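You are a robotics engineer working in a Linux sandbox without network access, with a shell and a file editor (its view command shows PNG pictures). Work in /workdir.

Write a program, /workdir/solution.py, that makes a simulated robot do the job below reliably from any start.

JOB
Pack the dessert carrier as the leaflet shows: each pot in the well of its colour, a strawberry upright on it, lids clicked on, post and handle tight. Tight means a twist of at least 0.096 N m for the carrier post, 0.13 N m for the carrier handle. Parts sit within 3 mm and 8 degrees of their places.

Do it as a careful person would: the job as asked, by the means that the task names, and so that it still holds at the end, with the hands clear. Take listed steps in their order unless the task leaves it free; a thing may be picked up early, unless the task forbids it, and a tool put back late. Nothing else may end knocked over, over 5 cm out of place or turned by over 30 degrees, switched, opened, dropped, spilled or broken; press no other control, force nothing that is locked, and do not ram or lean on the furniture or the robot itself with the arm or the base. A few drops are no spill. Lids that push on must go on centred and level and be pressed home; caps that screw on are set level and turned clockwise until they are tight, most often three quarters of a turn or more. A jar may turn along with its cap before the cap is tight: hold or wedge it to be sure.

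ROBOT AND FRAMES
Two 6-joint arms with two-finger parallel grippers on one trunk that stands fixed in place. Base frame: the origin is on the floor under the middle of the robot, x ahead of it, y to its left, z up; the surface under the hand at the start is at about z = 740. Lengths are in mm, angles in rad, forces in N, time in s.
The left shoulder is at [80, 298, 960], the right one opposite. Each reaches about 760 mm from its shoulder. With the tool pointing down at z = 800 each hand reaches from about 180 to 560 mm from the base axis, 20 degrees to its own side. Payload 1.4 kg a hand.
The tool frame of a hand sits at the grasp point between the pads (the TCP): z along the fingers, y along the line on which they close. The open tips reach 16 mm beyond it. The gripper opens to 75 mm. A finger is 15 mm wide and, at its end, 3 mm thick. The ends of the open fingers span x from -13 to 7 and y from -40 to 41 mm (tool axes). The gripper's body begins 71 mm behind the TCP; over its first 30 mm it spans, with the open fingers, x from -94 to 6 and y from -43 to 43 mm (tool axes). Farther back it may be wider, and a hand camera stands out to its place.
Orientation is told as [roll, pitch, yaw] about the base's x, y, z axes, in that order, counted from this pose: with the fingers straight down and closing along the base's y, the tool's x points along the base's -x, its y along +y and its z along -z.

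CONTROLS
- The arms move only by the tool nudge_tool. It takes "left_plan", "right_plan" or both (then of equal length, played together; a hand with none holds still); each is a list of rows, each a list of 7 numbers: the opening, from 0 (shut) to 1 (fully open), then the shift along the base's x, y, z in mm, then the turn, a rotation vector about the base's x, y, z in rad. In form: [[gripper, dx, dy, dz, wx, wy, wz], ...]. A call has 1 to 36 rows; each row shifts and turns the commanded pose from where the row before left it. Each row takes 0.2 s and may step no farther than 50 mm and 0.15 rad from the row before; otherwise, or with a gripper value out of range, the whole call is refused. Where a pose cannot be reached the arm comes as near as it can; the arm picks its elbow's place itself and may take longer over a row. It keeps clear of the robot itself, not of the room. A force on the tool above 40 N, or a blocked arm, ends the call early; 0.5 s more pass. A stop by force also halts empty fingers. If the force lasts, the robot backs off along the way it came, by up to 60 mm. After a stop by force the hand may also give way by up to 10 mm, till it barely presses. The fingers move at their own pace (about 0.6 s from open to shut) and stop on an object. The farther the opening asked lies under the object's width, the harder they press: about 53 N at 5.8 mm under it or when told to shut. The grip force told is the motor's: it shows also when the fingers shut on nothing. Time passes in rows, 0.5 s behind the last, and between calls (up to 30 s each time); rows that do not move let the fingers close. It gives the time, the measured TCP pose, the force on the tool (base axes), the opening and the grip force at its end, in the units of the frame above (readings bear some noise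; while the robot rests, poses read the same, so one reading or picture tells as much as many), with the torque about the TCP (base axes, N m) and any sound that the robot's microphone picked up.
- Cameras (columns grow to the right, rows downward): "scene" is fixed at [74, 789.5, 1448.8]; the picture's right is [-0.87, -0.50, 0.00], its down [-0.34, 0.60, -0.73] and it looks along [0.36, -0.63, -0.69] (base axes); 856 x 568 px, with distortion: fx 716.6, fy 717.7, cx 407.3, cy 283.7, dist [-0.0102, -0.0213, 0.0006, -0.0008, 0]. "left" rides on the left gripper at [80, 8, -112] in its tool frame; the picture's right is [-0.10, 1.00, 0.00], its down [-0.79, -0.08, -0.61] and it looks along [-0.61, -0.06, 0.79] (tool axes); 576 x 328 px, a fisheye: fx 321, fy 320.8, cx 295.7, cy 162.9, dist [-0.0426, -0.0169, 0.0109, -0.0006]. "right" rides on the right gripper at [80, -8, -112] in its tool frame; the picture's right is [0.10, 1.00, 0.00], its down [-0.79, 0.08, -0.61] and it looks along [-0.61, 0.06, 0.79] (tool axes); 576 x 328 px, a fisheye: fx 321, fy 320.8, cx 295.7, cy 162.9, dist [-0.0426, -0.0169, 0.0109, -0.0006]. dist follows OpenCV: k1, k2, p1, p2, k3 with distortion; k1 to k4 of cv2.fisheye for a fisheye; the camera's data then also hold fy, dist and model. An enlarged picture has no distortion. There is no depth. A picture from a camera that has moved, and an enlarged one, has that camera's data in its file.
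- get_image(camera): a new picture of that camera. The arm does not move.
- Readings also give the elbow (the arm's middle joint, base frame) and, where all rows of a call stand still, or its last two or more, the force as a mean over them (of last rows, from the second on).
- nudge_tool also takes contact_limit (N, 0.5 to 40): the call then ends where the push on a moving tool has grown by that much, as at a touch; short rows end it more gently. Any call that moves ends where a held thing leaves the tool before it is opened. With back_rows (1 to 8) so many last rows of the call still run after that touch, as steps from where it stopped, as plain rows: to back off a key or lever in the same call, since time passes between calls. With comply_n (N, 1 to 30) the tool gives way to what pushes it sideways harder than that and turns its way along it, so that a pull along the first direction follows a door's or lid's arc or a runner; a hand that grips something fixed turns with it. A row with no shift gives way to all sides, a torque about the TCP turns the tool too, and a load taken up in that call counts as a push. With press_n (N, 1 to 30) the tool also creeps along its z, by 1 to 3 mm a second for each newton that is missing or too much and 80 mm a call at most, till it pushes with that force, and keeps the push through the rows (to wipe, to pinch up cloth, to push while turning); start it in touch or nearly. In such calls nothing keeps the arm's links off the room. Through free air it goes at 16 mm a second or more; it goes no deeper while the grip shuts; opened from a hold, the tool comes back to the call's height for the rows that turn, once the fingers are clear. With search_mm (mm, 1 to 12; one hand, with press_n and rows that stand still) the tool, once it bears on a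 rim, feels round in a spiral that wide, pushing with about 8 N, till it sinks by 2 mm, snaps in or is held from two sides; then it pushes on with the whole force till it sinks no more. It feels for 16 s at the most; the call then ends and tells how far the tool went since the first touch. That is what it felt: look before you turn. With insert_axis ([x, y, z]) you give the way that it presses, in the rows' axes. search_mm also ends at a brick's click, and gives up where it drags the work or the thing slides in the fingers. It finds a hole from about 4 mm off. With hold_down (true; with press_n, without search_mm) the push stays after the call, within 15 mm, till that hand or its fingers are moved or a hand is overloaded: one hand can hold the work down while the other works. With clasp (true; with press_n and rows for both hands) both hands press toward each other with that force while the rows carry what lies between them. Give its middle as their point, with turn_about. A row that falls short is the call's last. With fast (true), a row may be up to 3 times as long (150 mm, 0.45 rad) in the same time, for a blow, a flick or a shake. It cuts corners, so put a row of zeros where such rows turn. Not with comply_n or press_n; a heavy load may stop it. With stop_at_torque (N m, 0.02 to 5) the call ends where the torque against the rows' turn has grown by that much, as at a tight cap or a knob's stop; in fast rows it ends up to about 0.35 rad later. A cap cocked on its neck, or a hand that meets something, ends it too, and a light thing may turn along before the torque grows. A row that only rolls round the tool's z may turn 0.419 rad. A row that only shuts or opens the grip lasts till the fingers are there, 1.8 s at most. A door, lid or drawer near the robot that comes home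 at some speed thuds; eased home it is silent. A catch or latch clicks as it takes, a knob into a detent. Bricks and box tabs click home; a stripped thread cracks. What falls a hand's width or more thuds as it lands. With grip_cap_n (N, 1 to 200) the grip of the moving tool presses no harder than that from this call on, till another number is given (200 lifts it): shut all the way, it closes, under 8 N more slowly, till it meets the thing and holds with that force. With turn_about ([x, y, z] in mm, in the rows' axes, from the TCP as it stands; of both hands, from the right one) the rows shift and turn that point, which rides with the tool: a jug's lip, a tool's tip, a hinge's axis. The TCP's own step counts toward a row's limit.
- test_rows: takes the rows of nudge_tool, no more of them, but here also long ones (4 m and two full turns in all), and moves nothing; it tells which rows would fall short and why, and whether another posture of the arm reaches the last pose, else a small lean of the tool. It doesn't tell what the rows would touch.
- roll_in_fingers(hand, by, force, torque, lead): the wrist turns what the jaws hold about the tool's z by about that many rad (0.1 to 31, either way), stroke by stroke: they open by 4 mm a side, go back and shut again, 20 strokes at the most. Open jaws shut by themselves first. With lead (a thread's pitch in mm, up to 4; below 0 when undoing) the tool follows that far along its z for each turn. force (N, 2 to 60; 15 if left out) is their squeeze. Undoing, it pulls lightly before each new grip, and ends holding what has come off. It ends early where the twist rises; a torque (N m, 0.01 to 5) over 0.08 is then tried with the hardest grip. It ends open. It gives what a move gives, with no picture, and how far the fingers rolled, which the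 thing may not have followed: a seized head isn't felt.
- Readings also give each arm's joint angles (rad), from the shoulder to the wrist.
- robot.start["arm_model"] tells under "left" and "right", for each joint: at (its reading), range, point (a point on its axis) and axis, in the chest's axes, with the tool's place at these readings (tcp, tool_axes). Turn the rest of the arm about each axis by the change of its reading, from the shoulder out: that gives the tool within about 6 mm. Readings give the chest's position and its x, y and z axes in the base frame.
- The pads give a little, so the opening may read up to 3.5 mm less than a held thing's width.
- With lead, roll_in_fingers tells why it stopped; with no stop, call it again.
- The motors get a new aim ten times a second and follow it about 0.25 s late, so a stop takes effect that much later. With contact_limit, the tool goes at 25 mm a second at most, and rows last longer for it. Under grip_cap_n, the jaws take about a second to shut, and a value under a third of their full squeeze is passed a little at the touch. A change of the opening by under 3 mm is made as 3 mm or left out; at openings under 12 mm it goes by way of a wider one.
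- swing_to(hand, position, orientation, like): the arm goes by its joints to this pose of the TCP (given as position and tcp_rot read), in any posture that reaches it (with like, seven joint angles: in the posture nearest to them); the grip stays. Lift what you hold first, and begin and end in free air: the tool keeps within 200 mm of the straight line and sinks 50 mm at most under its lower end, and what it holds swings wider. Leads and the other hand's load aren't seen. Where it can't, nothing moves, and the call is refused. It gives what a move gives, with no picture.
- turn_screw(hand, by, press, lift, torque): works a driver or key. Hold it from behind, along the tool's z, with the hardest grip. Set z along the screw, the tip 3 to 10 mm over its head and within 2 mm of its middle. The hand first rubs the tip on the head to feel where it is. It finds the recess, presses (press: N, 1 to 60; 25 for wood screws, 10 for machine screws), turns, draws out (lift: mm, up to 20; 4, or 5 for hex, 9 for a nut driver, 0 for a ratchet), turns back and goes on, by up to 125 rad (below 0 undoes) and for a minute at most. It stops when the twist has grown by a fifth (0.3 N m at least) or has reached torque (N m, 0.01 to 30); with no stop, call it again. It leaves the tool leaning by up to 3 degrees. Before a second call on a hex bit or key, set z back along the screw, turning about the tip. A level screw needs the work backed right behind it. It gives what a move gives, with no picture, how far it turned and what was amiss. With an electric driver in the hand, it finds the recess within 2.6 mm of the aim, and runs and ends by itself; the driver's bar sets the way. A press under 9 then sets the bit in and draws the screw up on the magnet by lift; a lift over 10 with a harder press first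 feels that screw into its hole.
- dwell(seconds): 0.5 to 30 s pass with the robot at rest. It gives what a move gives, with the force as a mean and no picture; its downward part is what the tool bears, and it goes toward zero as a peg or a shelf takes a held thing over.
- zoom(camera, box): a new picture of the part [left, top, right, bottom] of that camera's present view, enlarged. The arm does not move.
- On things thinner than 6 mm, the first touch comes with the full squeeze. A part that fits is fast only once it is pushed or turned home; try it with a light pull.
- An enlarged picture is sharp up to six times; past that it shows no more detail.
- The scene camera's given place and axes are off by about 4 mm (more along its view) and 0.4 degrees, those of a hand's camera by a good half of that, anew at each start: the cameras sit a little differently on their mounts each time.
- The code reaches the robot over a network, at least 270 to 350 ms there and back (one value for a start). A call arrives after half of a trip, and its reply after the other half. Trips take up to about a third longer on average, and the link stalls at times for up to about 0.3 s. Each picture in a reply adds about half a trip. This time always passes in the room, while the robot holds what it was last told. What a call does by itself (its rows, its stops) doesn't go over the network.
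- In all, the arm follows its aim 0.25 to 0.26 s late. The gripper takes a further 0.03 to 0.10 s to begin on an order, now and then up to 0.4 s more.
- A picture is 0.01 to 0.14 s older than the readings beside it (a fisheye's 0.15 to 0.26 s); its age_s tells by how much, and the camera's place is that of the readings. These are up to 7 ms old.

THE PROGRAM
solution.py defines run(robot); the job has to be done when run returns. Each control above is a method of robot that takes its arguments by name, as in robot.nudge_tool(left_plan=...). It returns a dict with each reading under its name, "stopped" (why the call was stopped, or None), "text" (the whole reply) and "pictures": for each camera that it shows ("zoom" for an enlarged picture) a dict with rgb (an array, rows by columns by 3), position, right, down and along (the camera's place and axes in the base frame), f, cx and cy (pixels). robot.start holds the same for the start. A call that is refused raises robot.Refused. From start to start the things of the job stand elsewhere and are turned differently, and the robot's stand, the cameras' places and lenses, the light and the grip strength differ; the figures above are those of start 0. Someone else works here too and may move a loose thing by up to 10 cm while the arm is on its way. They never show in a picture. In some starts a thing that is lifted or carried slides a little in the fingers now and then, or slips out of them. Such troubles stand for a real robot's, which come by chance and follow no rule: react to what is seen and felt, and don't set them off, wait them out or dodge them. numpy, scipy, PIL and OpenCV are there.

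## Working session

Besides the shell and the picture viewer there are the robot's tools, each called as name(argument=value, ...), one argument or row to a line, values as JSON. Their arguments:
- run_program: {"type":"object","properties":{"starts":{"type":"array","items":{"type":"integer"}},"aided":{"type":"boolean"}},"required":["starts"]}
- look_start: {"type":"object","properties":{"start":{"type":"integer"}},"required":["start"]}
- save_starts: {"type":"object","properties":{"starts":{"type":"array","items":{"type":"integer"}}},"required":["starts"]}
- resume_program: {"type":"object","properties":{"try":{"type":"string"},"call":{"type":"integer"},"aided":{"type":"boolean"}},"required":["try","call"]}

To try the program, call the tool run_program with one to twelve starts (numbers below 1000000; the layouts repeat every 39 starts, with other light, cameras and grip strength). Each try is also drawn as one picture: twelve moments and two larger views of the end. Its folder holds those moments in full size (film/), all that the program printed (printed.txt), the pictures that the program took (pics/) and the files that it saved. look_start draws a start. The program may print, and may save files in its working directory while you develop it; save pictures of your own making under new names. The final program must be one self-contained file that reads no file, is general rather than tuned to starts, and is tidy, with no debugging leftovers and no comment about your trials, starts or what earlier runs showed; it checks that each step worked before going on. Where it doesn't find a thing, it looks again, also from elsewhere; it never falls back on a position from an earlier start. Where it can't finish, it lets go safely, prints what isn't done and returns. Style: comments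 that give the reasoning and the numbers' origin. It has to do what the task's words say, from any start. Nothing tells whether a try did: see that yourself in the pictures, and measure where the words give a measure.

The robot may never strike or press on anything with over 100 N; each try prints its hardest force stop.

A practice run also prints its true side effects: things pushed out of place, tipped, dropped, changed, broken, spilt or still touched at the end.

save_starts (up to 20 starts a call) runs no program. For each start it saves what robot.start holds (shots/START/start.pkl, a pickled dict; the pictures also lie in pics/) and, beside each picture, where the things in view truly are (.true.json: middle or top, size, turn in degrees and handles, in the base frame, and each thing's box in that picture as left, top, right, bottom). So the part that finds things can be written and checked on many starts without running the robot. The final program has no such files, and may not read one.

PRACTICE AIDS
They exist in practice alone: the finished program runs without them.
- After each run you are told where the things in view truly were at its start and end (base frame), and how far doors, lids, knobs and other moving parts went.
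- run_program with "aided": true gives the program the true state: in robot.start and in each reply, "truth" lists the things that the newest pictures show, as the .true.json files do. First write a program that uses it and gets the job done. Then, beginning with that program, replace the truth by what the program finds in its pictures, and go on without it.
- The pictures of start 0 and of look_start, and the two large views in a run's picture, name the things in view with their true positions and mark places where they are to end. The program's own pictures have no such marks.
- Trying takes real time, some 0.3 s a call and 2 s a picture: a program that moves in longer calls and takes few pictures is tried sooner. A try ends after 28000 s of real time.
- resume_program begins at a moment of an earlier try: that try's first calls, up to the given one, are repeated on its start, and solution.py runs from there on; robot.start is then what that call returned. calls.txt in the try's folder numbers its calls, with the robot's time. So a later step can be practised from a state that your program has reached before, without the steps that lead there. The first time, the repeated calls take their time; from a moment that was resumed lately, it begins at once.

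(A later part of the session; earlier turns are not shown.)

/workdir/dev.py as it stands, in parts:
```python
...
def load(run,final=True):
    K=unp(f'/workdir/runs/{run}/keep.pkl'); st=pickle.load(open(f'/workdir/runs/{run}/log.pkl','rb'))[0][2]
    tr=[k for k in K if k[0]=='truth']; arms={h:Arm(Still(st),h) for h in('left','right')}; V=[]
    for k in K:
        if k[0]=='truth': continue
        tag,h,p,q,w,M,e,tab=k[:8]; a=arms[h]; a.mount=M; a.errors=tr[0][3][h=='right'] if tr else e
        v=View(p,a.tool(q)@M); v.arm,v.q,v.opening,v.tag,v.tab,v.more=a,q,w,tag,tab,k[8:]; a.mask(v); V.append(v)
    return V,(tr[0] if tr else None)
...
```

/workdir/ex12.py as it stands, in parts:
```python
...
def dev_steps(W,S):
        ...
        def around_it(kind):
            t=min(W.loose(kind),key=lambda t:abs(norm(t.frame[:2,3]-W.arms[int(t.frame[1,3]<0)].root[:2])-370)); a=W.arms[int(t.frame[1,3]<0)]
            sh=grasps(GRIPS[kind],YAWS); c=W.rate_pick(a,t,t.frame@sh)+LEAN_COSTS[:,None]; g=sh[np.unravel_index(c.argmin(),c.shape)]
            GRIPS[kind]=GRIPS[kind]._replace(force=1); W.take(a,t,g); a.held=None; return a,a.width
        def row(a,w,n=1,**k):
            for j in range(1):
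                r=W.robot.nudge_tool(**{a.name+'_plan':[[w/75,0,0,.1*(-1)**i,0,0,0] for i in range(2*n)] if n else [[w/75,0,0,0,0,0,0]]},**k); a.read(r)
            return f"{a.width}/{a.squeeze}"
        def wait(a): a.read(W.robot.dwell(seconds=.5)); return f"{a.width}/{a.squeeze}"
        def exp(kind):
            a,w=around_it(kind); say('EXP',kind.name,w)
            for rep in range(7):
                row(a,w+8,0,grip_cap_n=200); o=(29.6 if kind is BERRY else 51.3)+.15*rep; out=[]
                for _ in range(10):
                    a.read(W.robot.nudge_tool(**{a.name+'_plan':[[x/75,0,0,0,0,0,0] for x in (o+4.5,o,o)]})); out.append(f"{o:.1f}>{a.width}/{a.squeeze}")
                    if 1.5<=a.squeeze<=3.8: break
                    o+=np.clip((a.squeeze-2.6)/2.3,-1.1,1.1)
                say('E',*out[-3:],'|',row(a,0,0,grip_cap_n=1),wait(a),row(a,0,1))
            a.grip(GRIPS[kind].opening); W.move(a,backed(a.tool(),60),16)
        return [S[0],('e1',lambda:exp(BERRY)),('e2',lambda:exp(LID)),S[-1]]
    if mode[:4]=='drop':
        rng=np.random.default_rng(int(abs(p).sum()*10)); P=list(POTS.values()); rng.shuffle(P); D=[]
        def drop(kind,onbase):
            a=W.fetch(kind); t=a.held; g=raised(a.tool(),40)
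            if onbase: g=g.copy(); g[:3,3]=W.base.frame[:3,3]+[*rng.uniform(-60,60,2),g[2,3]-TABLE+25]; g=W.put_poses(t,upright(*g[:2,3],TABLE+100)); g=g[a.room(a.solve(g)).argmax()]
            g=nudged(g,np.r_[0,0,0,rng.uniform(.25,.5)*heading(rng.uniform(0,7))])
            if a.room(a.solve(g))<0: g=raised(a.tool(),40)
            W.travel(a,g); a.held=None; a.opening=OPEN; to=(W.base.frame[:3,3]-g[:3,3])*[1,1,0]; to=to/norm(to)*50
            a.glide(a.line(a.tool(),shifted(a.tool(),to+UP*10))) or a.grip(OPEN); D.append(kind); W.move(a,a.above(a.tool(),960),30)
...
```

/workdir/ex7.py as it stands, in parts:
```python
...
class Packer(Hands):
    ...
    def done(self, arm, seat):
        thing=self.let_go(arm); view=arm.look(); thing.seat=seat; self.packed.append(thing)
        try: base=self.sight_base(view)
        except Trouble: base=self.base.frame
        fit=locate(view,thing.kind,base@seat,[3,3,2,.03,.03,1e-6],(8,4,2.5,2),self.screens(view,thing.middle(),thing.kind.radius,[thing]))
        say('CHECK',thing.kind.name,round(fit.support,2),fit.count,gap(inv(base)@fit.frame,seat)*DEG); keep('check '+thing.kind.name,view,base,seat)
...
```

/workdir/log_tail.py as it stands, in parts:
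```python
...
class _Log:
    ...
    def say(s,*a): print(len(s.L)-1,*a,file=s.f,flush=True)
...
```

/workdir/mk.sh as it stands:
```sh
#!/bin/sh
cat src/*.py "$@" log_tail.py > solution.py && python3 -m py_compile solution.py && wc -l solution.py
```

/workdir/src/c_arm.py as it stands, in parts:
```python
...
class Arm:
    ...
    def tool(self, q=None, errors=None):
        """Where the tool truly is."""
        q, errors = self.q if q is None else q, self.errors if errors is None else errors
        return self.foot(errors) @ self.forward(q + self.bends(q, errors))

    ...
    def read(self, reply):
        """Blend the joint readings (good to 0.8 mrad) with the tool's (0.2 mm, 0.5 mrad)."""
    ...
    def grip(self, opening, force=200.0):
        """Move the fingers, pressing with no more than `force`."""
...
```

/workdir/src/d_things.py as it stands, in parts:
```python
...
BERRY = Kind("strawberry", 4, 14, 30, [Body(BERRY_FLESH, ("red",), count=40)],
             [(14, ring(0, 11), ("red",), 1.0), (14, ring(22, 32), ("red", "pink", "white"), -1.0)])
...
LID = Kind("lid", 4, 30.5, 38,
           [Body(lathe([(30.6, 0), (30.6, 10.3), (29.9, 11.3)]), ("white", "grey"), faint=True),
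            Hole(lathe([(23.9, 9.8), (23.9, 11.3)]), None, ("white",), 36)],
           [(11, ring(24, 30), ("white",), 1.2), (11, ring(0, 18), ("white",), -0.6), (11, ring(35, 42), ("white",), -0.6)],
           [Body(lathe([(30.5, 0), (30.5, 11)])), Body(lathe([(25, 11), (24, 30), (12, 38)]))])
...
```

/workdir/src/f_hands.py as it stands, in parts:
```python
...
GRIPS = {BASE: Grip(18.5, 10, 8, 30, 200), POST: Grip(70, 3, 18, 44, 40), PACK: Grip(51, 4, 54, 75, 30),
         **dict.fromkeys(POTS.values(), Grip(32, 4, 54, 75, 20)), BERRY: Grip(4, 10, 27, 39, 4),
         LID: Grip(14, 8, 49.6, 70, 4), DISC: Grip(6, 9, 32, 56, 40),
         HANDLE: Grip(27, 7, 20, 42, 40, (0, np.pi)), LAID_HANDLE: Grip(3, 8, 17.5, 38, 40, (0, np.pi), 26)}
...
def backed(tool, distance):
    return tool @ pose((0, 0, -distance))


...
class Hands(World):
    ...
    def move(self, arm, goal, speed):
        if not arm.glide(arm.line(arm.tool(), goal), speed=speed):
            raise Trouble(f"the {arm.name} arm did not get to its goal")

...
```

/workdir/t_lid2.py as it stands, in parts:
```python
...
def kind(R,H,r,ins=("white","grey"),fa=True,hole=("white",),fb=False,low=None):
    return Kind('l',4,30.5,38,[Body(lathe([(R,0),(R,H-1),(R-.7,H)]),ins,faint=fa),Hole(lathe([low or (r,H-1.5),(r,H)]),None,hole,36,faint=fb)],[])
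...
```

```bash
cd /workdir && cat src/d_things.py
```

```text
# -------------------------------------------------------------------- things

GRID_STEP = 4.0
GRID = np.stack(np.meshgrid(np.arange(100, 920, GRID_STEP), np.arange(-800, 800, GRID_STEP), indexing="ij"), -1)


@functools.lru_cache(20)
def grid_pixels(view, camera, height):
    eye = np.frombuffer(camera).reshape(4, 4)[:3, 3]
    uv = view.project(np.dstack([GRID, np.full(GRID.shape[:2], TABLE + height)])).astype(np.float32)
    near = norm(GRID - eye[:2]) < 1.9 * (eye[2] - TABLE - height)  # not at a grazing angle
    return uv, (view.visible(uv) & near).astype(np.float32)


def ground(view, names, height):
    """The share of some colours over the grid, taken to lie at a height above the table, and where it is in view."""
    uv, seen = grid_pixels(view, view.frame.tobytes(), height)
    return view.share(names, uv) * seen, seen


def largest_patch(mask):
    _, labels, stats, _ = cv2.connectedComponentsWithStats(mask.astype(np.uint8))
    return mask & (labels == 1 + np.argmax(np.r_[stats[1:, cv2.CC_STAT_AREA], 0]))


def average(image, kernel):
    return cv2.filter2D(image, -1, kernel, borderType=cv2.BORDER_CONSTANT)


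def around(reach):
    steps = np.arange(-int(reach / GRID_STEP), int(reach / GRID_STEP) + 1) * GRID_STEP
    return np.stack(np.meshgrid(steps, steps, indexing="ij"), -1)


def ring(inner, outer):
    return lambda at: (norm(at) >= inner) & (norm(at) <= outer)


def patch(half_x, half_y, x=0, y=0):
    return lambda at: (abs(at - (x, y)) <= (half_x, half_y)).all(-1)


def border(half_x, half_y, width):
    return lambda at: patch(half_x + width, half_y + width)(at) & ~patch(half_x, half_y)(at)


class Kind:
    """A kind of thing. Its frame is in the middle of its underside, z up as it stands when packed.

    bodies give its outline and solids what it hides. marks are (height, region, colours, weight):
    the weighted shares of colours in regions of level planes add up to about 1 where it stands.
    A lopsided thing has several looks, as it may face any way.
    """

    def __init__(self, name, number, radius, height, bodies, marks, solids=None, period=None, rests=np.eye(4), stacked=False):
        self.name, self.number, self.radius, self.height = name, number, radius, height
        self.bodies, self.marks, self.period, self.rests, self.kernels = bodies, marks, period, rests, None
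        self.solids = solids or [Body(lathe([(radius, 0), (radius, height)]))]
        self.own_screens, self.looks = bodies if stacked else [], [bodies]

    def spot(self, view, least=0.5):
        """The places in a view that match the marks, best first."""
        cells = np.argwhere(ground(view, self.marks[0][2], self.marks[0][0])[0] > 0.5)
        if len(cells) < 5:
            return []
        area = around(1.45 * self.radius + 28)
        crop = tuple(slice(max(low - len(area), 0), high + len(area)) for low, high in zip(cells.min(0), cells.max(0)))
        maps = [[one[crop] for one in ground(view, names, height)] for height, _, names, _ in self.marks]
        yaws = np.linspace(0, self.period, int(self.period * self.radius / 12), endpoint=False) if self.period else [0.0]
        if self.kernels is None:
            self.kernels = np.array([[region(area @ rot(yaw * UP)[:2, :2]) for _, region, _, _ in self.marks]
                                     for yaw in yaws], np.float32)
            self.kernels /= self.kernels.sum((2, 3), keepdims=True)
        # A first, rough score over all yaws at once picks the places worth a closer look.
        rough, grid, found = self.score(maps, self.kernels.mean(0)), GRID[crop], []
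        for _ in range(self.number + 1):
            cell = np.array(np.unravel_index(rough.argmax(), rough.shape))
            if rough[tuple(cell)] < (0.1 if self.period else least):
                break
            rough[norm(grid - grid[tuple(cell)]) < max(1.5 * self.radius, 30)] = 0
            slack = int(self.radius / 3 / GRID_STEP) if self.period else 0
            window, near = (tuple(slice(max(c - reach, 0), c + reach + 1) for c in cell)
                            for reach in (len(area) // 2 + slack, slack))
            scores, part = np.zeros((len(yaws), *rough.shape), np.float32), [(a[window], b[window]) for a, b in maps]
            for score, kernels in zip(scores, self.kernels):
                score[window] = self.score(part, kernels)
            scores = scores[(slice(None), *near)]
            k, row, column = np.unravel_index(scores.argmax(), scores.shape)
            if scores.max() > least:
                found.append((float(scores.max()), upright(*grid[near][row, column], yaw=yaws[k]) @ self.rests))
        return sorted(found, key=lambda one: -one[0])

    def score(self, maps, kernels):
        return sum(mark[3] * average(share, kernel) / np.maximum(average(seen, kernel), 0.6)
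                   for (share, seen), mark, kernel in zip(maps, self.marks, kernels))


# Sizes in mm, measured in close pictures.
PLATE_HALF, PLATE_TOP, RING_TOP, STUD_TOP = 95.0, 16.0, 28.3, 28.0
WELLS = np.array([(47.35, 47.35, PLATE_TOP), (-47.35, 47.35, PLATE_TOP), (-47.35, -47.35, PLATE_TOP), (47.35, -47.35, PLATE_TOP)])
FLUFF_TOP, POST_SHOULDER, BOARD_TOP, MAT_TOP, PEG_OFFSET = 51.5, 93.0, 8.0, 6.0, 75.0
STEM, BAR_MIDDLE = 26.5, 35.2

RING_COLOURS = FLAVOURS + ("floor",)
WOOD, METAL, GLOOM = ("wood", "yellow"), ("white", "grey", "black", "brown"), ("black", "grey")
RINGS = [Body(lathe([(32.95, 0), (32.95, 11.7), (32.35, 12.3)], well), RING_COLOURS, ("white",), 48) for well in WELLS]
HOLES = [Hole(lathe([(27.8, 0), (27.8, 9.4), (30.8, 12.3)], well), ("white",), RING_COLOURS, 36) for well in WELLS]
PLATE = Body(rounded_box((PLATE_HALF, PLATE_HALF, 8), 3.4, (0, 0, 8)), ("white",), ("table",), 80)


def on_rings(at):
    return abs(norm(abs(at) - WELLS[0, :2]) - 30) < 5


BASE = Kind("base", 1, 95, RING_TOP, [PLATE] + RINGS + HOLES,
            [(20, on_rings, RING_COLOURS, 0.7), (20, lambda at: patch(92, 92)(at) & ~on_rings(at), ("white",), 0.6),
             (20, lambda at: patch(92, 92)(at) & ~on_rings(at), RING_COLOURS + ("table", "wood"), -0.6),
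             (20, border(100, 100, 10), ("white",), -0.3)], [PLATE] + RINGS, np.pi / 2)
POTS = {colour: Kind(colour + " pot", 1, 27, 60, [Body(lathe([(24.9, FLUFF_TOP)]), (colour,), faint=True)],
                     [(50, ring(0, 23), (colour,), 0.85), (28, ring(0, 20), (colour,), 0.3),
                      (50, ring(29, 40), (colour,), -0.5), (0, ring(50, 55), (colour,), -0.7)])
        for colour in FLAVOURS}
PACK = Kind("cool pack", 1, 27, 68,
            [Body(lathe([(24, 0), (27.1, 3), (27.1, 65.2), (24, 68.3)]), ("blue",), count=70),
             Hole(lathe([(9.7, 68.3)]), None, ("blue",), 24, faint=True)],
            [(66, ring(12, 25), ("blue",), 0.6), (4, ring(0, 24), ("blue",), 0.5), (66, ring(30, 40), ("blue",), -0.4)])
BERRY_FLESH = lathe([(9, 0), (12.2, 3), (13.5, 7), (13.4, 12), (11.6, 18), (8.1, 24), (3.8, 28), (1, 30)])
BERRY = Kind("strawberry", 4, 14, 30, [Body(BERRY_FLESH, ("red",), count=40)],
             [(14, ring(0, 11), ("red",), 1.0), (14, ring(22, 32), ("red", "pink", "white"), -1.0)])
# A strawberry is a little oval, and its tip lies 4 mm to one side.
LOPSIDED = BERRY_FLESH @ [[1, 0.06, 0], [0.06, 1, 0], [0, 0, 1]] + np.outer(4.7 * (BERRY_FLESH[:, 2] / 30) ** 2 - 0.7, [1, 0, 0])
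BERRY.looks = [[Body(LOPSIDED @ rot(yaw * UP), ("red",), count=40)] for yaw in RING[::6]]
LID = Kind("lid", 4, 30.5, 38,
           [Body(lathe([(30.6, 0), (30.6, 10.3), (29.9, 11.3)]), ("white", "grey"), faint=True),
            Hole(lathe([(23.9, 9.8), (23.9, 11.3)]), None, ("white",), 36)],
           [(11, ring(24, 30), ("white",), 1.2), (11, ring(0, 18), ("white",), -0.6), (11, ring(35, 42), ("white",), -0.6)],
           [Body(lathe([(30.5, 0), (30.5, 11)])), Body(lathe([(25, 11), (24, 30), (12, 38)]))])
DISC = Kind("keeper disc", 1, 82, 18,
            [Body(lathe([(82.4, 0), (82.4, 3.5)]), WOOD, count=90), Body(lathe([(16, 17.5)]), WOOD, count=30, faint=True),
             Hole(lathe([(4.3, 17.5)]), None, WOOD, 12, faint=True)],
            [(4, ring(50, 80), WOOD, 1.0), (4, ring(86, 104), WOOD, -1.5)],
            [Body(lathe([(82, 0), (82, 4)])), Body(lathe([(16, 4), (16, 18)]))])
POST = Kind("post", 1, 9, 121,
            [Body(lathe([(3.7, 100), (3.7, 120), (3, 121)]), METAL, count=30, faint=True),
             Body(lathe([(7.6, 0), (9, 1.5), (9, 91.5), (7.6, POST_SHOULDER)]), count=60)],
            [(8, ring(10, 22), ("green",), 0.55), (124, ring(0, 4), METAL, 0.25), (113, ring(0, 4), METAL, 0.25),
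             (101, ring(0, 8), METAL, 0.35), (116, ring(17, 22), METAL, -0.5)],
            [Body(lathe([(9, 0), (9, POST_SHOULDER)])), Body(lathe([(4, POST_SHOULDER), (4, 121)]))],
            rests=pose((0, 0, BOARD_TOP)), stacked=True)
HANDLE_BODIES = [Body(rounded_box((36.3, 10.1, 8.8), 6, (0, 0, BAR_MIDDLE)), GLOOM),
                 Body(lathe([(10.9, 0), (10.9, STEM)]), GLOOM, count=36)]
HANDLE = Kind("handle", 1, 36, 44, HANDLE_BODIES,
              [(40, patch(33, 7), GLOOM, 1.0), (40, border(42, 26, 10), GLOOM, -0.7)], HANDLE_BODIES, np.pi, stacked=True)
# A lying handle's frame is under the middle of its bar; its thicker stem tips it by 3 degrees.
HANDLE_LYING = pose((0, -35, 11), rot([-np.radians(93), 0, 0]))
LAID_BODIES = [Body(apply(HANDLE_LYING, body.points), GLOOM, count=body.count) for body in HANDLE_BODIES]
LAID_HANDLE = Kind("handle", 1, 36, 22, LAID_BODIES,
                   [(11, patch(33, 7, 0, 10), GLOOM, 0.7), (11, patch(8, 10, 0, -12), GLOOM, 0.4),
                    (11, border(44, 30, 10), GLOOM, -0.9),
                    (11, lambda at: patch(9, 9, 28, -18)(at) | patch(9, 9, -28, -18)(at), GLOOM, -0.3)],
                   LAID_BODIES, 2 * np.pi, pose((0, 11, 0)), stacked=True)
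KINDS = [POST, PACK, *POTS.values(), BERRY, LID, DISC, LAID_HANDLE]

# What makes a sighting: the least score of the marks, and share and number of outline points found.
PROOF = {**dict.fromkeys(KINDS, (0.6, 0.45, 14)), **dict.fromkeys(POTS.values(), (0.72, 0.6, 20)),
         POST: (0.9, 0.52, 24), HANDLE: (0.6, 0.6, 30), LAID_HANDLE: (0.6, 0.65, 30)}


def placed(bodies, frame):
    return [Body(apply(frame, body.points)) for body in bodies]


def best_fit(fits):
    return max(fits, key=lambda fit: fit.score)


def locate(view, kind, frame, spread, reaches=(8, 4, 2.5, 2), screens=()):
    """Fit a thing's outline to a view, from a guess of its pose; screens are bodies, in the room, that may hide it.

    spread tells how far off the guess may be: sideways and in height (mm), in tilt and in yaw (rad).
    """
    screens, to_camera = placed(screens, inv(frame)) + kind.own_screens, inv(view.frame)
    sideways, height, tilt, yaw = spread
    fit = best_fit(Fit(lambda x: [(view, to_camera @ nudged(frame, x), bodies, screens)],
                       [sideways, sideways, height, tilt, tilt, yaw if kind.period else 1e-6], reaches)
                   for bodies in (kind.looks if norm(gap(frame, view.frame)[:3]) < 250 else [kind.bodies]))
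    fit.frame = nudged(frame, fit.x)
    return fit


def proven(kind, fit):
    return fit.support > PROOF[kind][1] and fit.count >= PROOF[kind][2]
```

```bash
cd /workdir && cat src/e_world.py; cat dev.py | head -80
```

```text
# --------------------------------------------------------------- calibration

def calibrate(arms, base):
    """Fit both arms' error models to all the sightings of the base and of known places; gives the base's pose."""
    size = len(ERROR_SPREAD)
    data = [[np.array(column) for column in zip(*arm.sightings)] for arm in arms]

    def residuals(x):
        out = [x[:-3]]
        for k, arm in enumerate(arms):
            if arm.sightings:
                q, in_camera, whiten, known = data[k]
                place = np.where(np.isnan(known), upright(*x[-3:-1], yaw=x[-1]), known)
                seen = arm.tool(q, x[k * size:(k + 1) * size] * ERROR_SPREAD) @ arm.mount @ in_camera
                miss = np.c_[(seen - place)[:, :3, 3], rotvec(seen[:, :3, :3] @ place[:, :3, :3].transpose(0, 2, 1))]
                out.append(np.einsum("nij,nj->ni", whiten, miss).ravel())
        return np.concatenate(out)

    first = np.r_[np.ravel([arm.errors / ERROR_SPREAD for arm in arms]), base[:2, 3], yaw_of(base)]
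    x = least_squares(residuals, first, loss="soft_l1", f_scale=2.0, x_scale="jac", max_nfev=15).x
    for k, arm in enumerate(arms):
        arm.errors = x[k * size:(k + 1) * size] * ERROR_SPREAD
    return upright(*x[-3:-1], yaw=x[-1])


def note_sighting(view, frame, cover, known=np.full((4, 4), np.nan)):
    """Keep a sighting of the base, or of a known place; joint play adds about 0.8 mm and 3 mrad to the fit's doubt."""
    whiten = np.linalg.inv(np.linalg.cholesky(cover + np.diag([0.8, 0.8, 0.6, 0.003, 0.003, 0.003]) ** 2))
    view.arm.sightings.append((view.q, inv(view.frame) @ frame, whiten, known))


# ----------------------------------------------------------------- obstacles

# The slab on which the arms stand overhangs the table; its size is measured in pictures.
SLAB_FRONT, SLAB_END = 160.0, 430.0
SLAB = Body(rounded_box((120, SLAB_END, 30), 0.5, (SLAB_FRONT - 120, 0, 830)), GLOOM, ("table", "floor", "brown", "pink"), 400)


def column(body):
    """An upright prism, with a rounded rectangle for its ground plan, that holds the body."""
    flat = body.points[:, :2].astype(np.float32)
    centre, size, degrees = cv2.minAreaRect(flat)
    spare = size[0] * size[1] - cv2.contourArea(cv2.convexHull(flat))
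    corner = min(np.sqrt(max(spare, 0) / (4 - np.pi)), min(size) / 2)
    return np.array(centre), rot(np.radians(degrees) * UP)[:2, :2], np.array(size) / 2 - corner, corner, body.points[:, 2].max()


def beside(points, column):
    """How far points (x, y) lie outside a column's ground plan."""
    centre, axes, half, corner, _ = column
    local = abs((points - centre) @ axes) - half
    return norm(np.maximum(local, 0)) + np.minimum(local.max(-1), 0) - corner


def box_points(low, high, step):
    grid = np.stack(np.meshgrid(*(np.linspace(a, b, int((b - a) / step) + 2) for a, b in zip(low, high))), -1).reshape(-1, 3)
    return grid[((grid == low) | (grid == high)).any(1)]


def hand_points(opening):
    """Points on the fingers, the gripper's body and motor, and the camera with its bracket, as pictures show them."""
    fingers = np.array([a + share * (b - a) for side in (1, -1) for a, b in itertools.pairwise(finger(opening, side))
                        for share in np.linspace(0, 1, int((a[0, 2] - b[0, 2]) / 9) + 1, endpoint=False)])
    root = box_points((-95, opening / 2, -66), (-76, opening / 2 + 26, -50), 30)
    camera = apply(pose((88, 0, -122), rot([0, np.pi / 4, 0])), box_points((-12, -13, -12), (12, 13, 12), 20))
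    return np.vstack([fingers.reshape(-1, 3), (fingers[:, :2] + fingers[:, 2:]).reshape(-1, 3) / 2, root, root * [1, -1, 1],
                      box_points((-94, -43, -101), (7, 43, -66), 18), box_points((-74, -30, -200), (-14, 30, -125), 40),
                      box_points((8, -13, -128), (72, 13, -117), 27), camera])


WRIST_MOTOR = box_points((-146, -33, -203), (-84, 33, -133), 34)  # juts out, and does not roll with the tool


# ----------------------------------------------------------------- the world

FARTHEST = 730.0  # from an arm's foot: nothing that lies further off can be a part of the job


class Thing:
    """A thing on the table, as far as the pictures bear it out, or in a hand, or packed."""

    def __init__(self, kind, frame, doubt):
        self.kind, self.frame, self.doubt, self.trust = kind, frame, doubt, 0.0
        self.view, self.latest = None, frame  # the last view of it, and its pose by that view alone
        self.hold = None  # its pose in the tool's frame, while it is held
        self.seat = None  # its pose in the base's frame, once it is packed
        self.turned = 0.0  # how far it has been screwed on

    def solids(self):
        return placed(self.kind.solids, self.frame)

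    def middle(self):
        return apply(self.frame, UP * self.kind.height / 2)


class World:
    """Where everything is."""

    def __init__(self, robot):
        self.robot, self.arms = robot, [Arm(robot, name) for name in ("left", "right")]
        self.base, self.kinds = None, list(KINDS)
        self.sighted, self.packed = [], []
        self.bare, self.green = np.zeros((2, *GRID.shape[:2]), np.float32)  # where table and board have been seen
        self.votes = np.zeros((len(WELLS), len(FLAVOURS)))  # for each well's colour
        self.scenery = np.full(GRID.shape[:2], np.inf)  # how far off the leaflet and the like are

    def wanted(self, kind):
        """How many things of a kind should be lying on the table."""
        taken = self.packed + [arm.held for arm in self.arms if arm.held]
        taken += [thing for thing in self.sighted if thing.kind is HANDLE and kind is LAID_HANDLE]
        return kind.number - sum(thing.kind.name == kind.name for thing in taken)

    def loose(self, *kinds):
        """The best attested things on the table."""
        return [thing for kind in kinds or self.kinds for thing in
                sorted((one for one in self.sighted if one.kind is kind), key=lambda one: -one.trust)[:max(self.wanted(kind), 0)]]

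    def solids(self, without=()):
        things = self.loose() + self.packed + ([self.base] if self.base else [])
        return [body for thing in things if thing not in without for body in thing.solids()]

    def columns(self, without=()):
        feet = [Body(lathe([(50, -100), (50, 40)], arm.root)) for arm in self.arms]
        return [column(body) for body in self.solids(without) + self.board() + placed([SLAB], pose((3, 0, 0))) + feet]

    def clearance(self, arm, q, points, columns, enough=30.0):
        """For each posture of an arm: how near its wrist and some points of its tool come to anything."""
        parts = ((arm.tool(q), points), (arm.tool(q * (np.arange(6) != ROLL)), WRIST_MOTOR))
        points = np.concatenate([one @ np.swapaxes(at[..., :3, :3], -1, -2) + at[..., None, :3, 3] for at, one in parts], -2)
        x, y, z = np.moveaxis(points, -1, 0)
        cell = np.moveaxis(((points[..., :2] - GRID[0, 0]) / GRID_STEP).astype(int).clip(0, np.array(GRID.shape[:2]) - 1), -1, 0)
        least = np.minimum(3 * (z - TABLE), enough)  # flat tops are known better than the places of things
        least = np.minimum(least, np.maximum(self.scenery[tuple(cell)], z - TABLE - 300))
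        for one in columns:
            reach = abs(one[1]) @ one[2] + one[3] + enough
            near = (z < one[4] + enough) & (abs(x - one[0][0]) < reach[0]) & (abs(y - one[0][1]) < reach[1])
            if near.any():
                side, over = beside(points[near, :2], one), (z[near] - one[4]) * (3 if one[4] < TABLE + 10 else 1)
                least[near] = np.minimum(least[near], np.where(np.minimum(side, over) > 0, np.hypot(side, over), np.maximum(side, over)))
        return least.min(-1)

    def screens(self, view, point, reach, without=()):
        """The solids that may hide something within reach of a point."""
        eye, found = view.frame[:3, 3], []
        held = view.arm.held
        solids = self.solids(without) + ([] if held in (None, *without) else placed(held.kind.solids, view.arm.tool(view.q) @ held.hold))
        for body in solids:
            middle = body.points.mean(0)
            share = (middle - eye) @ (point - eye) / norm(point - eye) ** 2
            if 0 < share < 1 and norm(eye + share * (point - eye) - middle) < reach + norm(body.points - middle).max():
                found.append(body)
        return found + [SLAB] * bool(eye[0] < SLAB_FRONT)

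    def sight(self, view, thing, spread, screens=(), **options):
        """Fit a thing to a view, from where it is thought to be."""
        screens = [*screens, *self.screens(view, thing.middle(), thing.kind.radius, [thing, self.base])]
        return locate(view, thing.kind, thing.frame, spread, screens=screens, **options)

    def forget(self, thing):
        self.sighted = [one for one in self.sighted if one is not thing]

    def move_base(self, frame):
        self.base.frame = frame
        for thing in self.packed:
            thing.frame = frame @ thing.seat

    def note_wells(self, view, base):
        """Count the colours on the wells' rings while they are empty; older views fade, as the base may turn."""
        if not any(thing.kind in POTS.values() for thing in self.packed):
            uv = view.project(apply(base, [lathe([(31.5, 12)], well) for well in WELLS]))
            self.votes = 0.7 * self.votes + np.transpose([(view.share((name,), uv) * view.visible(uv)).sum(1) for name in FLAVOURS])

    def well(self, colour):
        """The well of a colour, by the order of the four that the pictures bear out best."""
        order = max(itertools.permutations(range(len(WELLS))), key=lambda order: self.votes[order, range(len(WELLS))].sum())
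        return WELLS[order[FLAVOURS.index(colour)]]

    def note_bare(self, view):
        self.bare = np.maximum(self.bare, ground(view, ("table",), 0)[0])
        self.green = np.maximum(self.green, ground(view, ("green",), BOARD_TOP)[0])

    def note_lifted(self, thing):
        """Where a thing stood on the table itself, the table is bare."""
        if thing.frame[2, 3] < TABLE + 3:
            self.bare[beside(GRID, column(thing.solids()[0])) < 9] = 1

    def board(self):
        """The green board that the post comes on, and its two pegs; nothing if it has not been seen."""
        cells = GRID[largest_patch(cv2.erode(self.green, np.ones((3, 3))) > 0.5)]
        if len(cells) < 250:
            return []
        centre, axes, half = column(Body(np.c_[cells, cells[:, 0]]))[:3]
        along = axes[:, half.argmax()]
        frame = upright(*centre, yaw=np.arctan2(along[1], along[0]))
        return placed([Body(rounded_box((100, 35, 4), 1, (0, 0, 4)))]
                      + [Body(lathe([(5, 8), (5, 22)], (x, 0, 0))) for x in (-PEG_OFFSET, PEG_OFFSET)], frame)

    def table_top(self):
        """The bare table on the grid, without stray patches of its colour."""
        _, labels, stats, _ = cv2.connectedComponentsWithStats((self.bare > 0.5).astype(np.uint8))
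        return (labels > 0) & (stats[labels, cv2.CC_STAT_AREA] > 0.1 * (labels > 0).sum())

    def map_scenery(self):
        """Great patches at the back where no table shows are the leaflet and the like: note how far away they are."""
        top = self.table_top()
        unknown = ~top & np.maximum.accumulate(top)
        for one in self.columns():
            unknown &= beside(GRID, one) > 25
        great = cv2.morphologyEx(unknown.astype(np.uint8), cv2.MORPH_OPEN, ring(0, 60)(around(60)).astype(np.uint8))
        self.scenery = cv2.distanceTransform(1 - great, cv2.DIST_L2, 5) * GRID_STEP

    def observe(self, view):
        """Bring the map of loose things up to date with a view."""
        self.note_bare(view)
        eye, plate = view.frame[:3, 3], column(self.base.solids()[0])
        table = GRID[self.table_top()].astype(np.float32)
        for kind in filter(self.wanted, self.kinds):
            for score, frame in kind.spot(view, PROOF[kind][0]):
                if (not within(table, frame[None, :2, 3])[0] or (kind in POTS.values() and beside(frame[:2, 3], plate) < 10)
                        or min(norm(frame[:2, 3] - arm.root[:2]) for arm in self.arms) > FARTHEST):
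                    continue
                known = [one for one in self.sighted if one.kind is kind and norm(one.frame[:2, 3] - frame[:2, 3]) < 26 + 0.3 * kind.radius]
                frame = self.supported(view, kind, frame)
                screens = self.screens(view, apply(frame, UP * kind.height / 2), kind.radius, known)
                fit = locate(view, kind, frame, (6, 1.5, 0.005, 0.1), (6, 4, 2.5), screens)
                if kind is POST and not proven(kind, fit):  # on its peg it may lean by 9 degrees; the marks find its tip
                    away, tip = heading(np.arctan2(*(frame[:3, 3] - eye)[1::-1])), pose(UP * kind.height)
                    fit = best_fit(locate(view, kind, nudged(frame @ tip, np.r_[0, 0, 0, lean * away]) @ inv(tip),
                                          (6, 1.5, 0.02, 0), (6, 4, 2.5), screens) for lean in (-0.13, 0.13))
                if proven(kind, fit):
                    ray = fit.frame[:3, 3] - eye
                    doubt = 0.01 * norm(ray) ** 2 / abs(ray[2]) * np.sqrt(sum(body.count for body in kind.bodies) / fit.count)
                    self.merge(known[0] if known else None, Thing(kind, fit.frame, doubt), view)
            for thing in [one for one in self.sighted if one.kind is kind and one.view is not view]:
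                self.miss(thing, view)

    def miss(self, thing, view):
        """Trust a thing less that should have been spotted in a view; forget it only if its very colour is gone."""
        eye, middle = view.frame[:3, 3], thing.middle()
        rim = middle + lathe([(thing.kind.radius + 10, 0)])[::9]
        if (norm(middle - eye) < min(480, 2 * (eye - middle)[2]) and view.visible(view.project(rim)).all()
                and not any(body.covers(eye, rim).any() for body in self.screens(view, middle, thing.kind.radius, [thing]))):
            height, region, names, _ = thing.kind.marks[0]
            area = around(thing.kind.radius + 10).reshape(-1, 2)
            marked = apply(thing.frame @ inv(thing.kind.rests), np.insert(area[region(area)], 2, height, axis=1))
            thing.trust -= 1.5 if view.share(names, view.project(marked)).mean() < 0.35 else 0.4 * thing.trust
            if thing.trust <= 0:
                self.forget(thing)

    def merge(self, known, seen, view):
        if known is None:
            known = seen
            self.sighted.append(seen)
        else:
            seen.frame = aligned(seen.frame, known.frame, seen.kind.period)
            step = gap(seen.frame, known.frame)
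            # The nearer picture counts for much more, since its errors are not independent of the others'.
            share = known.doubt ** 4 / (known.doubt ** 4 + seen.doubt ** 4)
            known.frame, known.doubt = nudged(known.frame, share * step), min(known.doubt, seen.doubt)
        known.trust, known.view, known.latest = min(known.trust + 1, 2.5), view, seen.frame

    def supported(self, view, kind, frame):
        """A spotted thing's pose, drawn up the line of sight if it turns out to rest on the slate or the board."""
        ray = view.frame[:3, 3] - frame[:3, 3]
        if kind is BERRY:
            higher = shifted(frame, ray * MAT_TOP / ray[2])
            uv = view.project(higher[:3, 3] + lathe([(18, 0)]))
            dark, table = (view.share(names, uv).mean() for names in (GLOOM, ("table",)))
            return higher if dark > table else frame
        if kind is LAID_HANDLE:
            higher = shifted(frame, ray * BOARD_TOP / ray[2])
            weight = apply(higher, (0, -7, 0))[:2]
            return higher if any(beside(weight, column(body)) < 3 for body in self.board()) else frame
        return frame

import glob,pickle,time,json,os,sys
exec(''.join(open(f).read() for f in sorted(glob.glob('/workdir/src/*.py'))))
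np.set_printoptions(linewidth=200,suppress=True,precision=2)
COL=dict(table=(170,140,110),white=(255,255,255),black=(0,0,0),grey=(110,110,110),yellow=(0,255,255),pink=(200,150,255),purple=(200,0,160),brown=(20,60,120),red=(0,0,255),blue=(255,60,0),wood=(90,170,210),green=(80,200,80),floor=(0,120,255))
def classimg(v): return sum(v.classes[k][...,None]*np.array(c) /255 for k,c in COL.items()).astype(np.uint8)
def big(v,z=2): return cv2.resize(v.picture['rgb'][...,::-1].copy(),None,fx=z,fy=z,interpolation=cv2.INTER_CUBIC)
def dots(im,uv,z,col,r=12):
    for a in uv:
        if np.isfinite(a).all() and abs(a).max()<5000: cv2.circle(im,tuple(int(t) for t in((a+.5)*z-.5)*16),r,col,-1,cv2.LINE_AA,4)
def draw(f,z=2,k=0,im=None):
    v,fr=f.place(f.x)[k][:2]; im=big(v,z) if im is None else im
    for i,P,uv,n,c in f.seen:
        if i==k: dots(im,uv,z,(0,0,255),14); dots(im,v.pixels(apply(fr,P)),z,(0,255,0))
    return im
def sheet(ims,cols,path='/workdir/v/a.png'):
    h=max(i.shape[0] for i in ims); w=max(i.shape[1] for i in ims); ims=[np.pad(i,((0,h-i.shape[0]),(0,w-i.shape[1]),(0,0))) for i in ims]
    ims+=[ims[0]*0]*(-len(ims)%cols); cv2.imwrite(path,np.vstack([np.hstack(ims[i:i+cols]) for i in range(0,len(ims),cols)]))
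class Still:
    class Refused(Exception): pass
    def __init__(s,st): s.start=st
    def get_image(s,camera): return s.start
def start(s): return pickle.load(open(f'/workdir/shots/{s}/start.pkl','rb'))
DEG=np.array([1,1,1,57.3,57.3,57.3])
def unp(p):
    f=open(p,'rb'); K=[]
    while True:
        try: K.append(pickle.load(f))
        except Exception: return K[0] if K and isinstance(K[0],list) else K
def load(run,final=True):
    K=unp(f'/workdir/runs/{run}/keep.pkl'); st=pickle.load(open(f'/workdir/runs/{run}/log.pkl','rb'))[0][2]
    tr=[k for k in K if k[0]=='truth']; arms={h:Arm(Still(st),h) for h in('left','right')}; V=[]
    for k in K:
        if k[0]=='truth': continue
        tag,h,p,q,w,M,e,tab=k[:8]; a=arms[h]; a.mount=M; a.errors=tr[0][3][h=='right'] if tr else e
        v=View(p,a.tool(q)@M); v.arm,v.q,v.opening,v.tag,v.tab,v.more=a,q,w,tag,tab,k[8:]; a.mask(v); V.append(v)
    return V,(tr[0] if tr else None)
def crop(v,P,r=70,z=3,im=None):
    u=v.project(np.array(P)).astype(int); im=big(v,z) if im is None else im; im=np.pad(im,((r*z*2,)*2,(r*z*2,)*2,(0,0))); u=u.clip(0,[575,327])
    return im[(u[1]+r)*z:(u[1]+3*r)*z,(u[0]+r)*z:(u[0]+3*r)*z]
def tagxy(v): return eval(v.tag[v.tag.index('['):])

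def history(run,name):
    L=pickle.load(open(f'/workdir/runs/{run}/log.pkl','rb')); a=Arm(Still(L[0][2]),name); C=a.forward(a.q); H=[]
    for i,(n,k,r) in enumerate(L):
        if n=='swing_to' and k['hand']==name: C=pose(k['position'],Rotation.from_euler('xyz',k['orientation']).as_matrix()@DOWN_AXES)
        if n=='nudge_tool' and name+'_plan' in k:
            rows=[]
            for row in k[name+'_plan']: C=nudged(C,np.array(row[1:])); rows.append(a.backward(C))
            a.read(r); H.append((i,np.array(rows),a.q.copy(),a.width,a.force,a.torque))
    return a,H
def world(run,n):
    g=dict(globals()); L=pickle.load(open(f'/workdir/runs/{run}/log.pkl','rb'))
    KK=[BASE,POST,PACK,*POTS.values(),BERRY,LID,DISC,LAID_HANDLE,HANDLE]+[k for k in list(globals().values()) if isinstance(k,Kind)]
    class U(pickle.Unpickler):
        def persistent_load(s,p): return {'robot':lambda:Still(L[0][2]),'kind':lambda:KK[p[1]],'cls':lambda:globals()[p[1]],'none':lambda:None}[p[0]]()
    return U(open(f'/workdir/runs/{run}/ck_{n}.pkl','rb')).load()
def say(*a): pass
def keep(*a): pass
def show(W): print([(t.kind.name[:4],*map(int,t.frame[:3,3]),t.trust) for t in W.sighted])
```

```bash
cd /workdir && cat > t_gl.py <<'E'
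import pickle,sys
run,a,b=sys.argv[1],int(sys.argv[2]),int(sys.argv[3])
L=pickle.load(open(f'runs/{run}/log.pkl','rb'))
for i in range(a,b):
    n,k,r=L[i]
    h='left' if 'left_plan' in k else 'right' if 'right_plan' in k else None
    if h: print(i,h[0],[round(x[0]*75,1) for x in k[h+'_plan']][:4],k.get('grip_cap_n'),'->',r[h+'_width'],r[h+'_gripper_force'],round(r['t'],1), r[h+'_position'])
    else: print(i,n,r.get('left_width'),r.get('right_width'))
E
python3 t_gl.py 028_start24 55 90; cat runs/028_start24/printed.txt | tail -5; ls runs/028_start24
```

```text
55 l [39.0, 39.0, 39.0, 39.0] None -> 39.0 0.0 148.8 [396.2, 284.6, 774.8]
56 l [39.0, 39.0, 39.0, 39.0] None -> 39.0 0.1 150.8 [401.2, 285.6, 758.2]
57 l [39.0] None -> 39.0 0.0 151.9 [401.7, 284.5, 758.5]
58 l [0.0] 1 -> 26.2 1.0 153.7 [401.7, 284.5, 758.6]
59 l [0.0] None -> 26.2 0.6 154.7 [401.8, 284.5, 758.6]
60 l [34.2] 200 -> 34.2 0.0 155.9 [401.8, 284.4, 758.6]
61 l [34.1, 29.6, 29.6] None -> 29.2 0.1 157.5 [401.9, 284.4, 758.6]
62 l [np.float64(33.0), np.float64(28.5), np.float64(28.5)] None -> 28.0 0.1 159.1 [402.0, 284.4, 758.6]
63 l [np.float64(31.9), np.float64(27.4), np.float64(27.4)] None -> 27.0 0.1 160.8 [402.0, 284.4, 758.7]
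64 l [np.float64(30.8), np.float64(26.3), np.float64(26.3)] None -> 26.2 1.3 162.3 [402.1, 284.4, 758.7]
65 l [np.float64(30.3), np.float64(25.8), np.float64(25.8)] None -> 24.5 5.5 164.4 [402.2, 284.4, 758.7]
66 l [np.float64(31.4), np.float64(26.9), np.float64(26.9)] None -> 26.6 0.7 166.2 [402.3, 284.5, 758.8]
67 l [np.float64(30.5), np.float64(26.0), np.float64(26.0)] None -> 25.9 1.1 167.8 [402.3, 284.4, 758.8]
68 l [np.float64(29.9), np.float64(25.4), np.float64(25.4)] None -> 24.4 6.6 169.4 [402.4, 284.4, 758.9]
69 l [np.float64(31.0), np.float64(26.5), np.float64(26.5)] None -> 26.5 0.5 171.0 [402.4, 284.4, 758.9]
70 l [np.float64(30.1), np.float64(25.6), np.float64(25.6)] None -> 26.0 0.1 173.3 [402.5, 284.4, 758.9]
71 l [0.0] 1 -> 22.3 2.1 174.6 [402.6, 284.4, 758.9]
72 dwell 22.3 75.0
73 l [0.0, 0.0] None -> 22.3 1.8 177.1 [402.7, 284.4, 759.0]
74 l [34.2] 200 -> 34.3 0.1 178.1 [402.7, 284.5, 759.0]
75 l [34.2, 29.8, 29.8] None -> 29.3 0.0 179.5 [402.7, 284.5, 759.0]
76 l [np.float64(33.2), np.float64(28.6), np.float64(28.6)] None -> 28.3 0.1 181.1 [402.7, 284.5, 759.0]
77 l [np.float64(32.1), np.float64(27.6), np.float64(27.6)] None -> 27.3 0.1 182.7 [402.7, 284.5, 759.0]
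78 l [np.float64(31.0), np.float64(26.5), np.float64(26.5)] None -> 26.2 0.0 184.3 [402.7, 284.5, 759.0]
79 l [np.float64(29.9), np.float64(25.4), np.float64(25.4)] None -> 25.1 0.0 185.9 [402.7, 284.5, 759.0]
80 l [np.float64(28.8), np.float64(24.3), np.float64(24.3)] None -> 24.1 0.2 187.6 [402.7, 284.5, 759.0]
81 l [np.float64(27.7), np.float64(23.2), np.float64(23.2)] None -> 23.3 0.3 189.2 [402.7, 284.5, 759.0]
82 l [np.float64(26.7), np.float64(22.2), np.float64(22.2)] None -> 21.3 5.9 190.8 [402.7, 284.5, 759.0]
83 l [np.float64(27.8), np.float64(23.3), np.float64(23.3)] None -> 23.3 0.1 192.4 [402.7, 284.5, 759.0]
84 l [np.float64(26.7), np.float64(22.2), np.float64(22.2)] None -> 22.5 1.6 198.6 [402.7, 284.5, 759.0]
85 l [0.0] 1 -> 22.5 1.7 199.6 [402.7, 284.5, 759.0]
86 dwell 22.5 75.0
87 l [0.0, 0.0] None -> 22.5 1.5 202.1 [402.7, 284.5, 759.0]
88 l [34.2] 200 -> 34.5 0.0 203.4 [402.7, 284.5, 759.1]
89 l [34.4, 29.9, 29.9] None -> 29.5 0.0 204.8 [402.7, 284.5, 759.0]
The carrier is packed.
real 341 cpu 34 calls 230 MB 220
calls.txt
ck_156.pkl
ck_228.pkl
ck_229.pkl
ck_48.pkl
dev.txt
film
film.png
keep.pkl
log.pkl
pics
printed.txt
solution.py
```

```bash
cd /workdir && python3 t_gl.py 028_start22 100 122;  python3 t_gl.py 028_start24 174 186
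```

```text
100 l [34.3] 200 -> 34.3 0.1 220.1 [460.1, 327.8, 764.3]
101 l [34.9, 30.4, 30.4] None -> 30.2 0.1 221.5 [460.0, 327.9, 764.3]
102 l [np.float64(33.8), np.float64(29.3), np.float64(29.3)] None -> 29.0 0.0 223.2 [460.0, 327.8, 764.3]
103 l [np.float64(32.7), np.float64(28.2), np.float64(28.2)] None -> 28.6 0.0 224.9 [460.0, 327.8, 764.3]
104 l [np.float64(31.6), np.float64(27.1), np.float64(27.1)] None -> 27.4 0.0 226.4 [460.0, 327.8, 764.3]
105 l [np.float64(30.5), np.float64(26.0), np.float64(26.0)] None -> 25.1 6.4 227.9 [460.1, 327.6, 764.3]
106 l [np.float64(31.6), np.float64(27.1), np.float64(27.1)] None -> 27.2 0.9 229.8 [460.0, 327.8, 764.3]
107 l [np.float64(30.8), np.float64(26.3), np.float64(26.3)] None -> 26.5 2.3 231.4 [460.0, 327.8, 764.3]
108 l [0.0] 1 -> 26.5 1.4 232.6 [460.0, 327.8, 764.3]
109 dwell 26.5 75.0
110 l [0.0, 0.0] None -> 26.5 2.2 235.3 [460.0, 327.8, 764.3]
111 l [34.3] 200 -> 34.4 0.1 236.4 [460.1, 327.4, 764.5]
112 l [35.0, 30.5, 30.5] None -> 30.4 0.1 238.4 [460.1, 327.9, 764.5]
113 l [np.float64(33.9), np.float64(29.4), np.float64(29.4)] None -> 29.4 0.1 240.1 [460.2, 328.2, 764.4]
114 l [np.float64(32.8), np.float64(28.3), np.float64(28.3)] None -> 28.1 0.0 241.8 [460.2, 328.2, 764.5]
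115 l [np.float64(31.7), np.float64(27.2), np.float64(27.2)] None -> 27.2 0.3 243.6 [460.2, 328.1, 764.4]
116 l [np.float64(30.7), np.float64(26.2), np.float64(26.2)] None -> 26.5 1.1 245.2 [460.2, 328.2, 764.4]
117 l [np.float64(30.1), np.float64(25.6), np.float64(25.6)] None -> 26.0 3.0 246.8 [460.2, 328.2, 764.4]
118 l [0.0] 1 -> 26.0 3.0 247.8 [460.2, 328.2, 764.4]
119 dwell 26.0 75.0
120 l [0.0, 0.0] None -> 26.0 2.5 250.5 [460.2, 327.7, 764.4]
121 l [39.0] 200.0 -> 39.1 0.0 251.8 [460.2, 327.9, 764.4]
174 r [57.4] 200 -> 57.6 0.0 340.7 [392.0, -120.7, 769.8]
175 r [56.0, 51.4, 51.4] None -> 51.6 0.1 342.3 [391.5, -119.8, 769.5]
176 r [np.float64(54.9), np.float64(50.4), np.float64(50.4)] None -> 50.1 0.8 343.7 [391.7, -120.2, 769.5]
177 r [np.float64(54.1), np.float64(49.6), np.float64(49.6)] None -> 49.9 0.9 345.6 [391.7, -120.1, 769.6]
178 r [np.float64(53.3), np.float64(48.8), np.float64(48.8)] None -> 47.9 5.3 347.0 [391.8, -120.6, 769.6]
179 r [np.float64(54.4), np.float64(49.9), np.float64(49.9)] None -> 50.1 0.9 353.4 [391.5, -120.3, 769.5]
180 r [np.float64(53.7), np.float64(49.2), np.float64(49.2)] None -> 48.1 5.6 355.2 [391.5, -120.2, 769.5]
181 r [np.float64(54.8), np.float64(50.3), np.float64(50.3)] None -> 50.2 0.8 357.0 [391.5, -120.2, 769.5]
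182 r [np.float64(54.0), np.float64(49.5), np.float64(49.5)] None -> 49.6 2.0 358.6 [391.5, -120.2, 769.5]
183 r [0.0] 1 -> 49.6 2.0 359.6 [391.5, -120.2, 769.5]
184 dwell 39.1 49.6
185 r [0.0, 0.0] None -> 49.6 2.2 362.1 [391.5, -120.2, 769.5]
```

```bash
cd /workdir && python3 - <<'E'
s=open('modes.py').read()
a=s.index("        def exp(kind):"); b=s.index("    if mode[:4]=='drop':")
s=s[:a]+'''        def done(a,kind): a.grip(GRIPS[kind].opening); W.move(a,backed(a.tool(),60),16)
        def pos():
            a,w=around_it(BERRY); say('EXP pos',w); o=w+.6
            for rep in range(22):
                row(a,o+5,0,grip_cap_n=200); r=row(a,o,0); f=a.squeeze; say('E pos',round(o,1),r,row(a,o,1) if f>1.2 else '')
                o+=np.clip((f-2.4)/2.3,-.6,.6)
            done(a,BERRY)
        def cap(kind,c,n):
            a,w=around_it(kind); say('EXP cap',kind.name,w)
            for rep in range(n):
                row(a,w+9+rep%5*.7,0,grip_cap_n=200); say('E cap',kind.name[:3],c,row(a,0,0,grip_cap_n=c),row(a,0,1))
            done(a,kind)
        return [S[0],('e1',pos),('e2',lambda:cap(BERRY,1,20)),('e3',lambda:cap(LID,2,8)),S[-1]]
'''+s[b:]
open('modes.py','w').write(s)
E
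python3 modes.py "{s:'grip' for s in (17,20,25,26,38,28,30,39)}" 1 && ./mk.sh ex12.py && grep -n "def around_it" -A4 ex12.py
```

```text
2262 solution.py
17:        def around_it(kind):
18-            t=min(W.loose(kind),key=lambda t:abs(norm(t.frame[:2,3]-W.arms[int(t.frame[1,3]<0)].root[:2])-370)); a=W.arms[int(t.frame[1,3]<0)]
19-            sh=grasps(GRIPS[kind],YAWS); c=W.rate_pick(a,t,t.frame@sh)+LEAN_COSTS[:,None]; g=sh[np.unravel_index(c.argmin(),c.shape)]
20-            GRIPS[kind]=GRIPS[kind]._replace(force=1); W.take(a,t,g); a.held=None; return a,a.width
21-        def row(a,w,n=1,**k):
```

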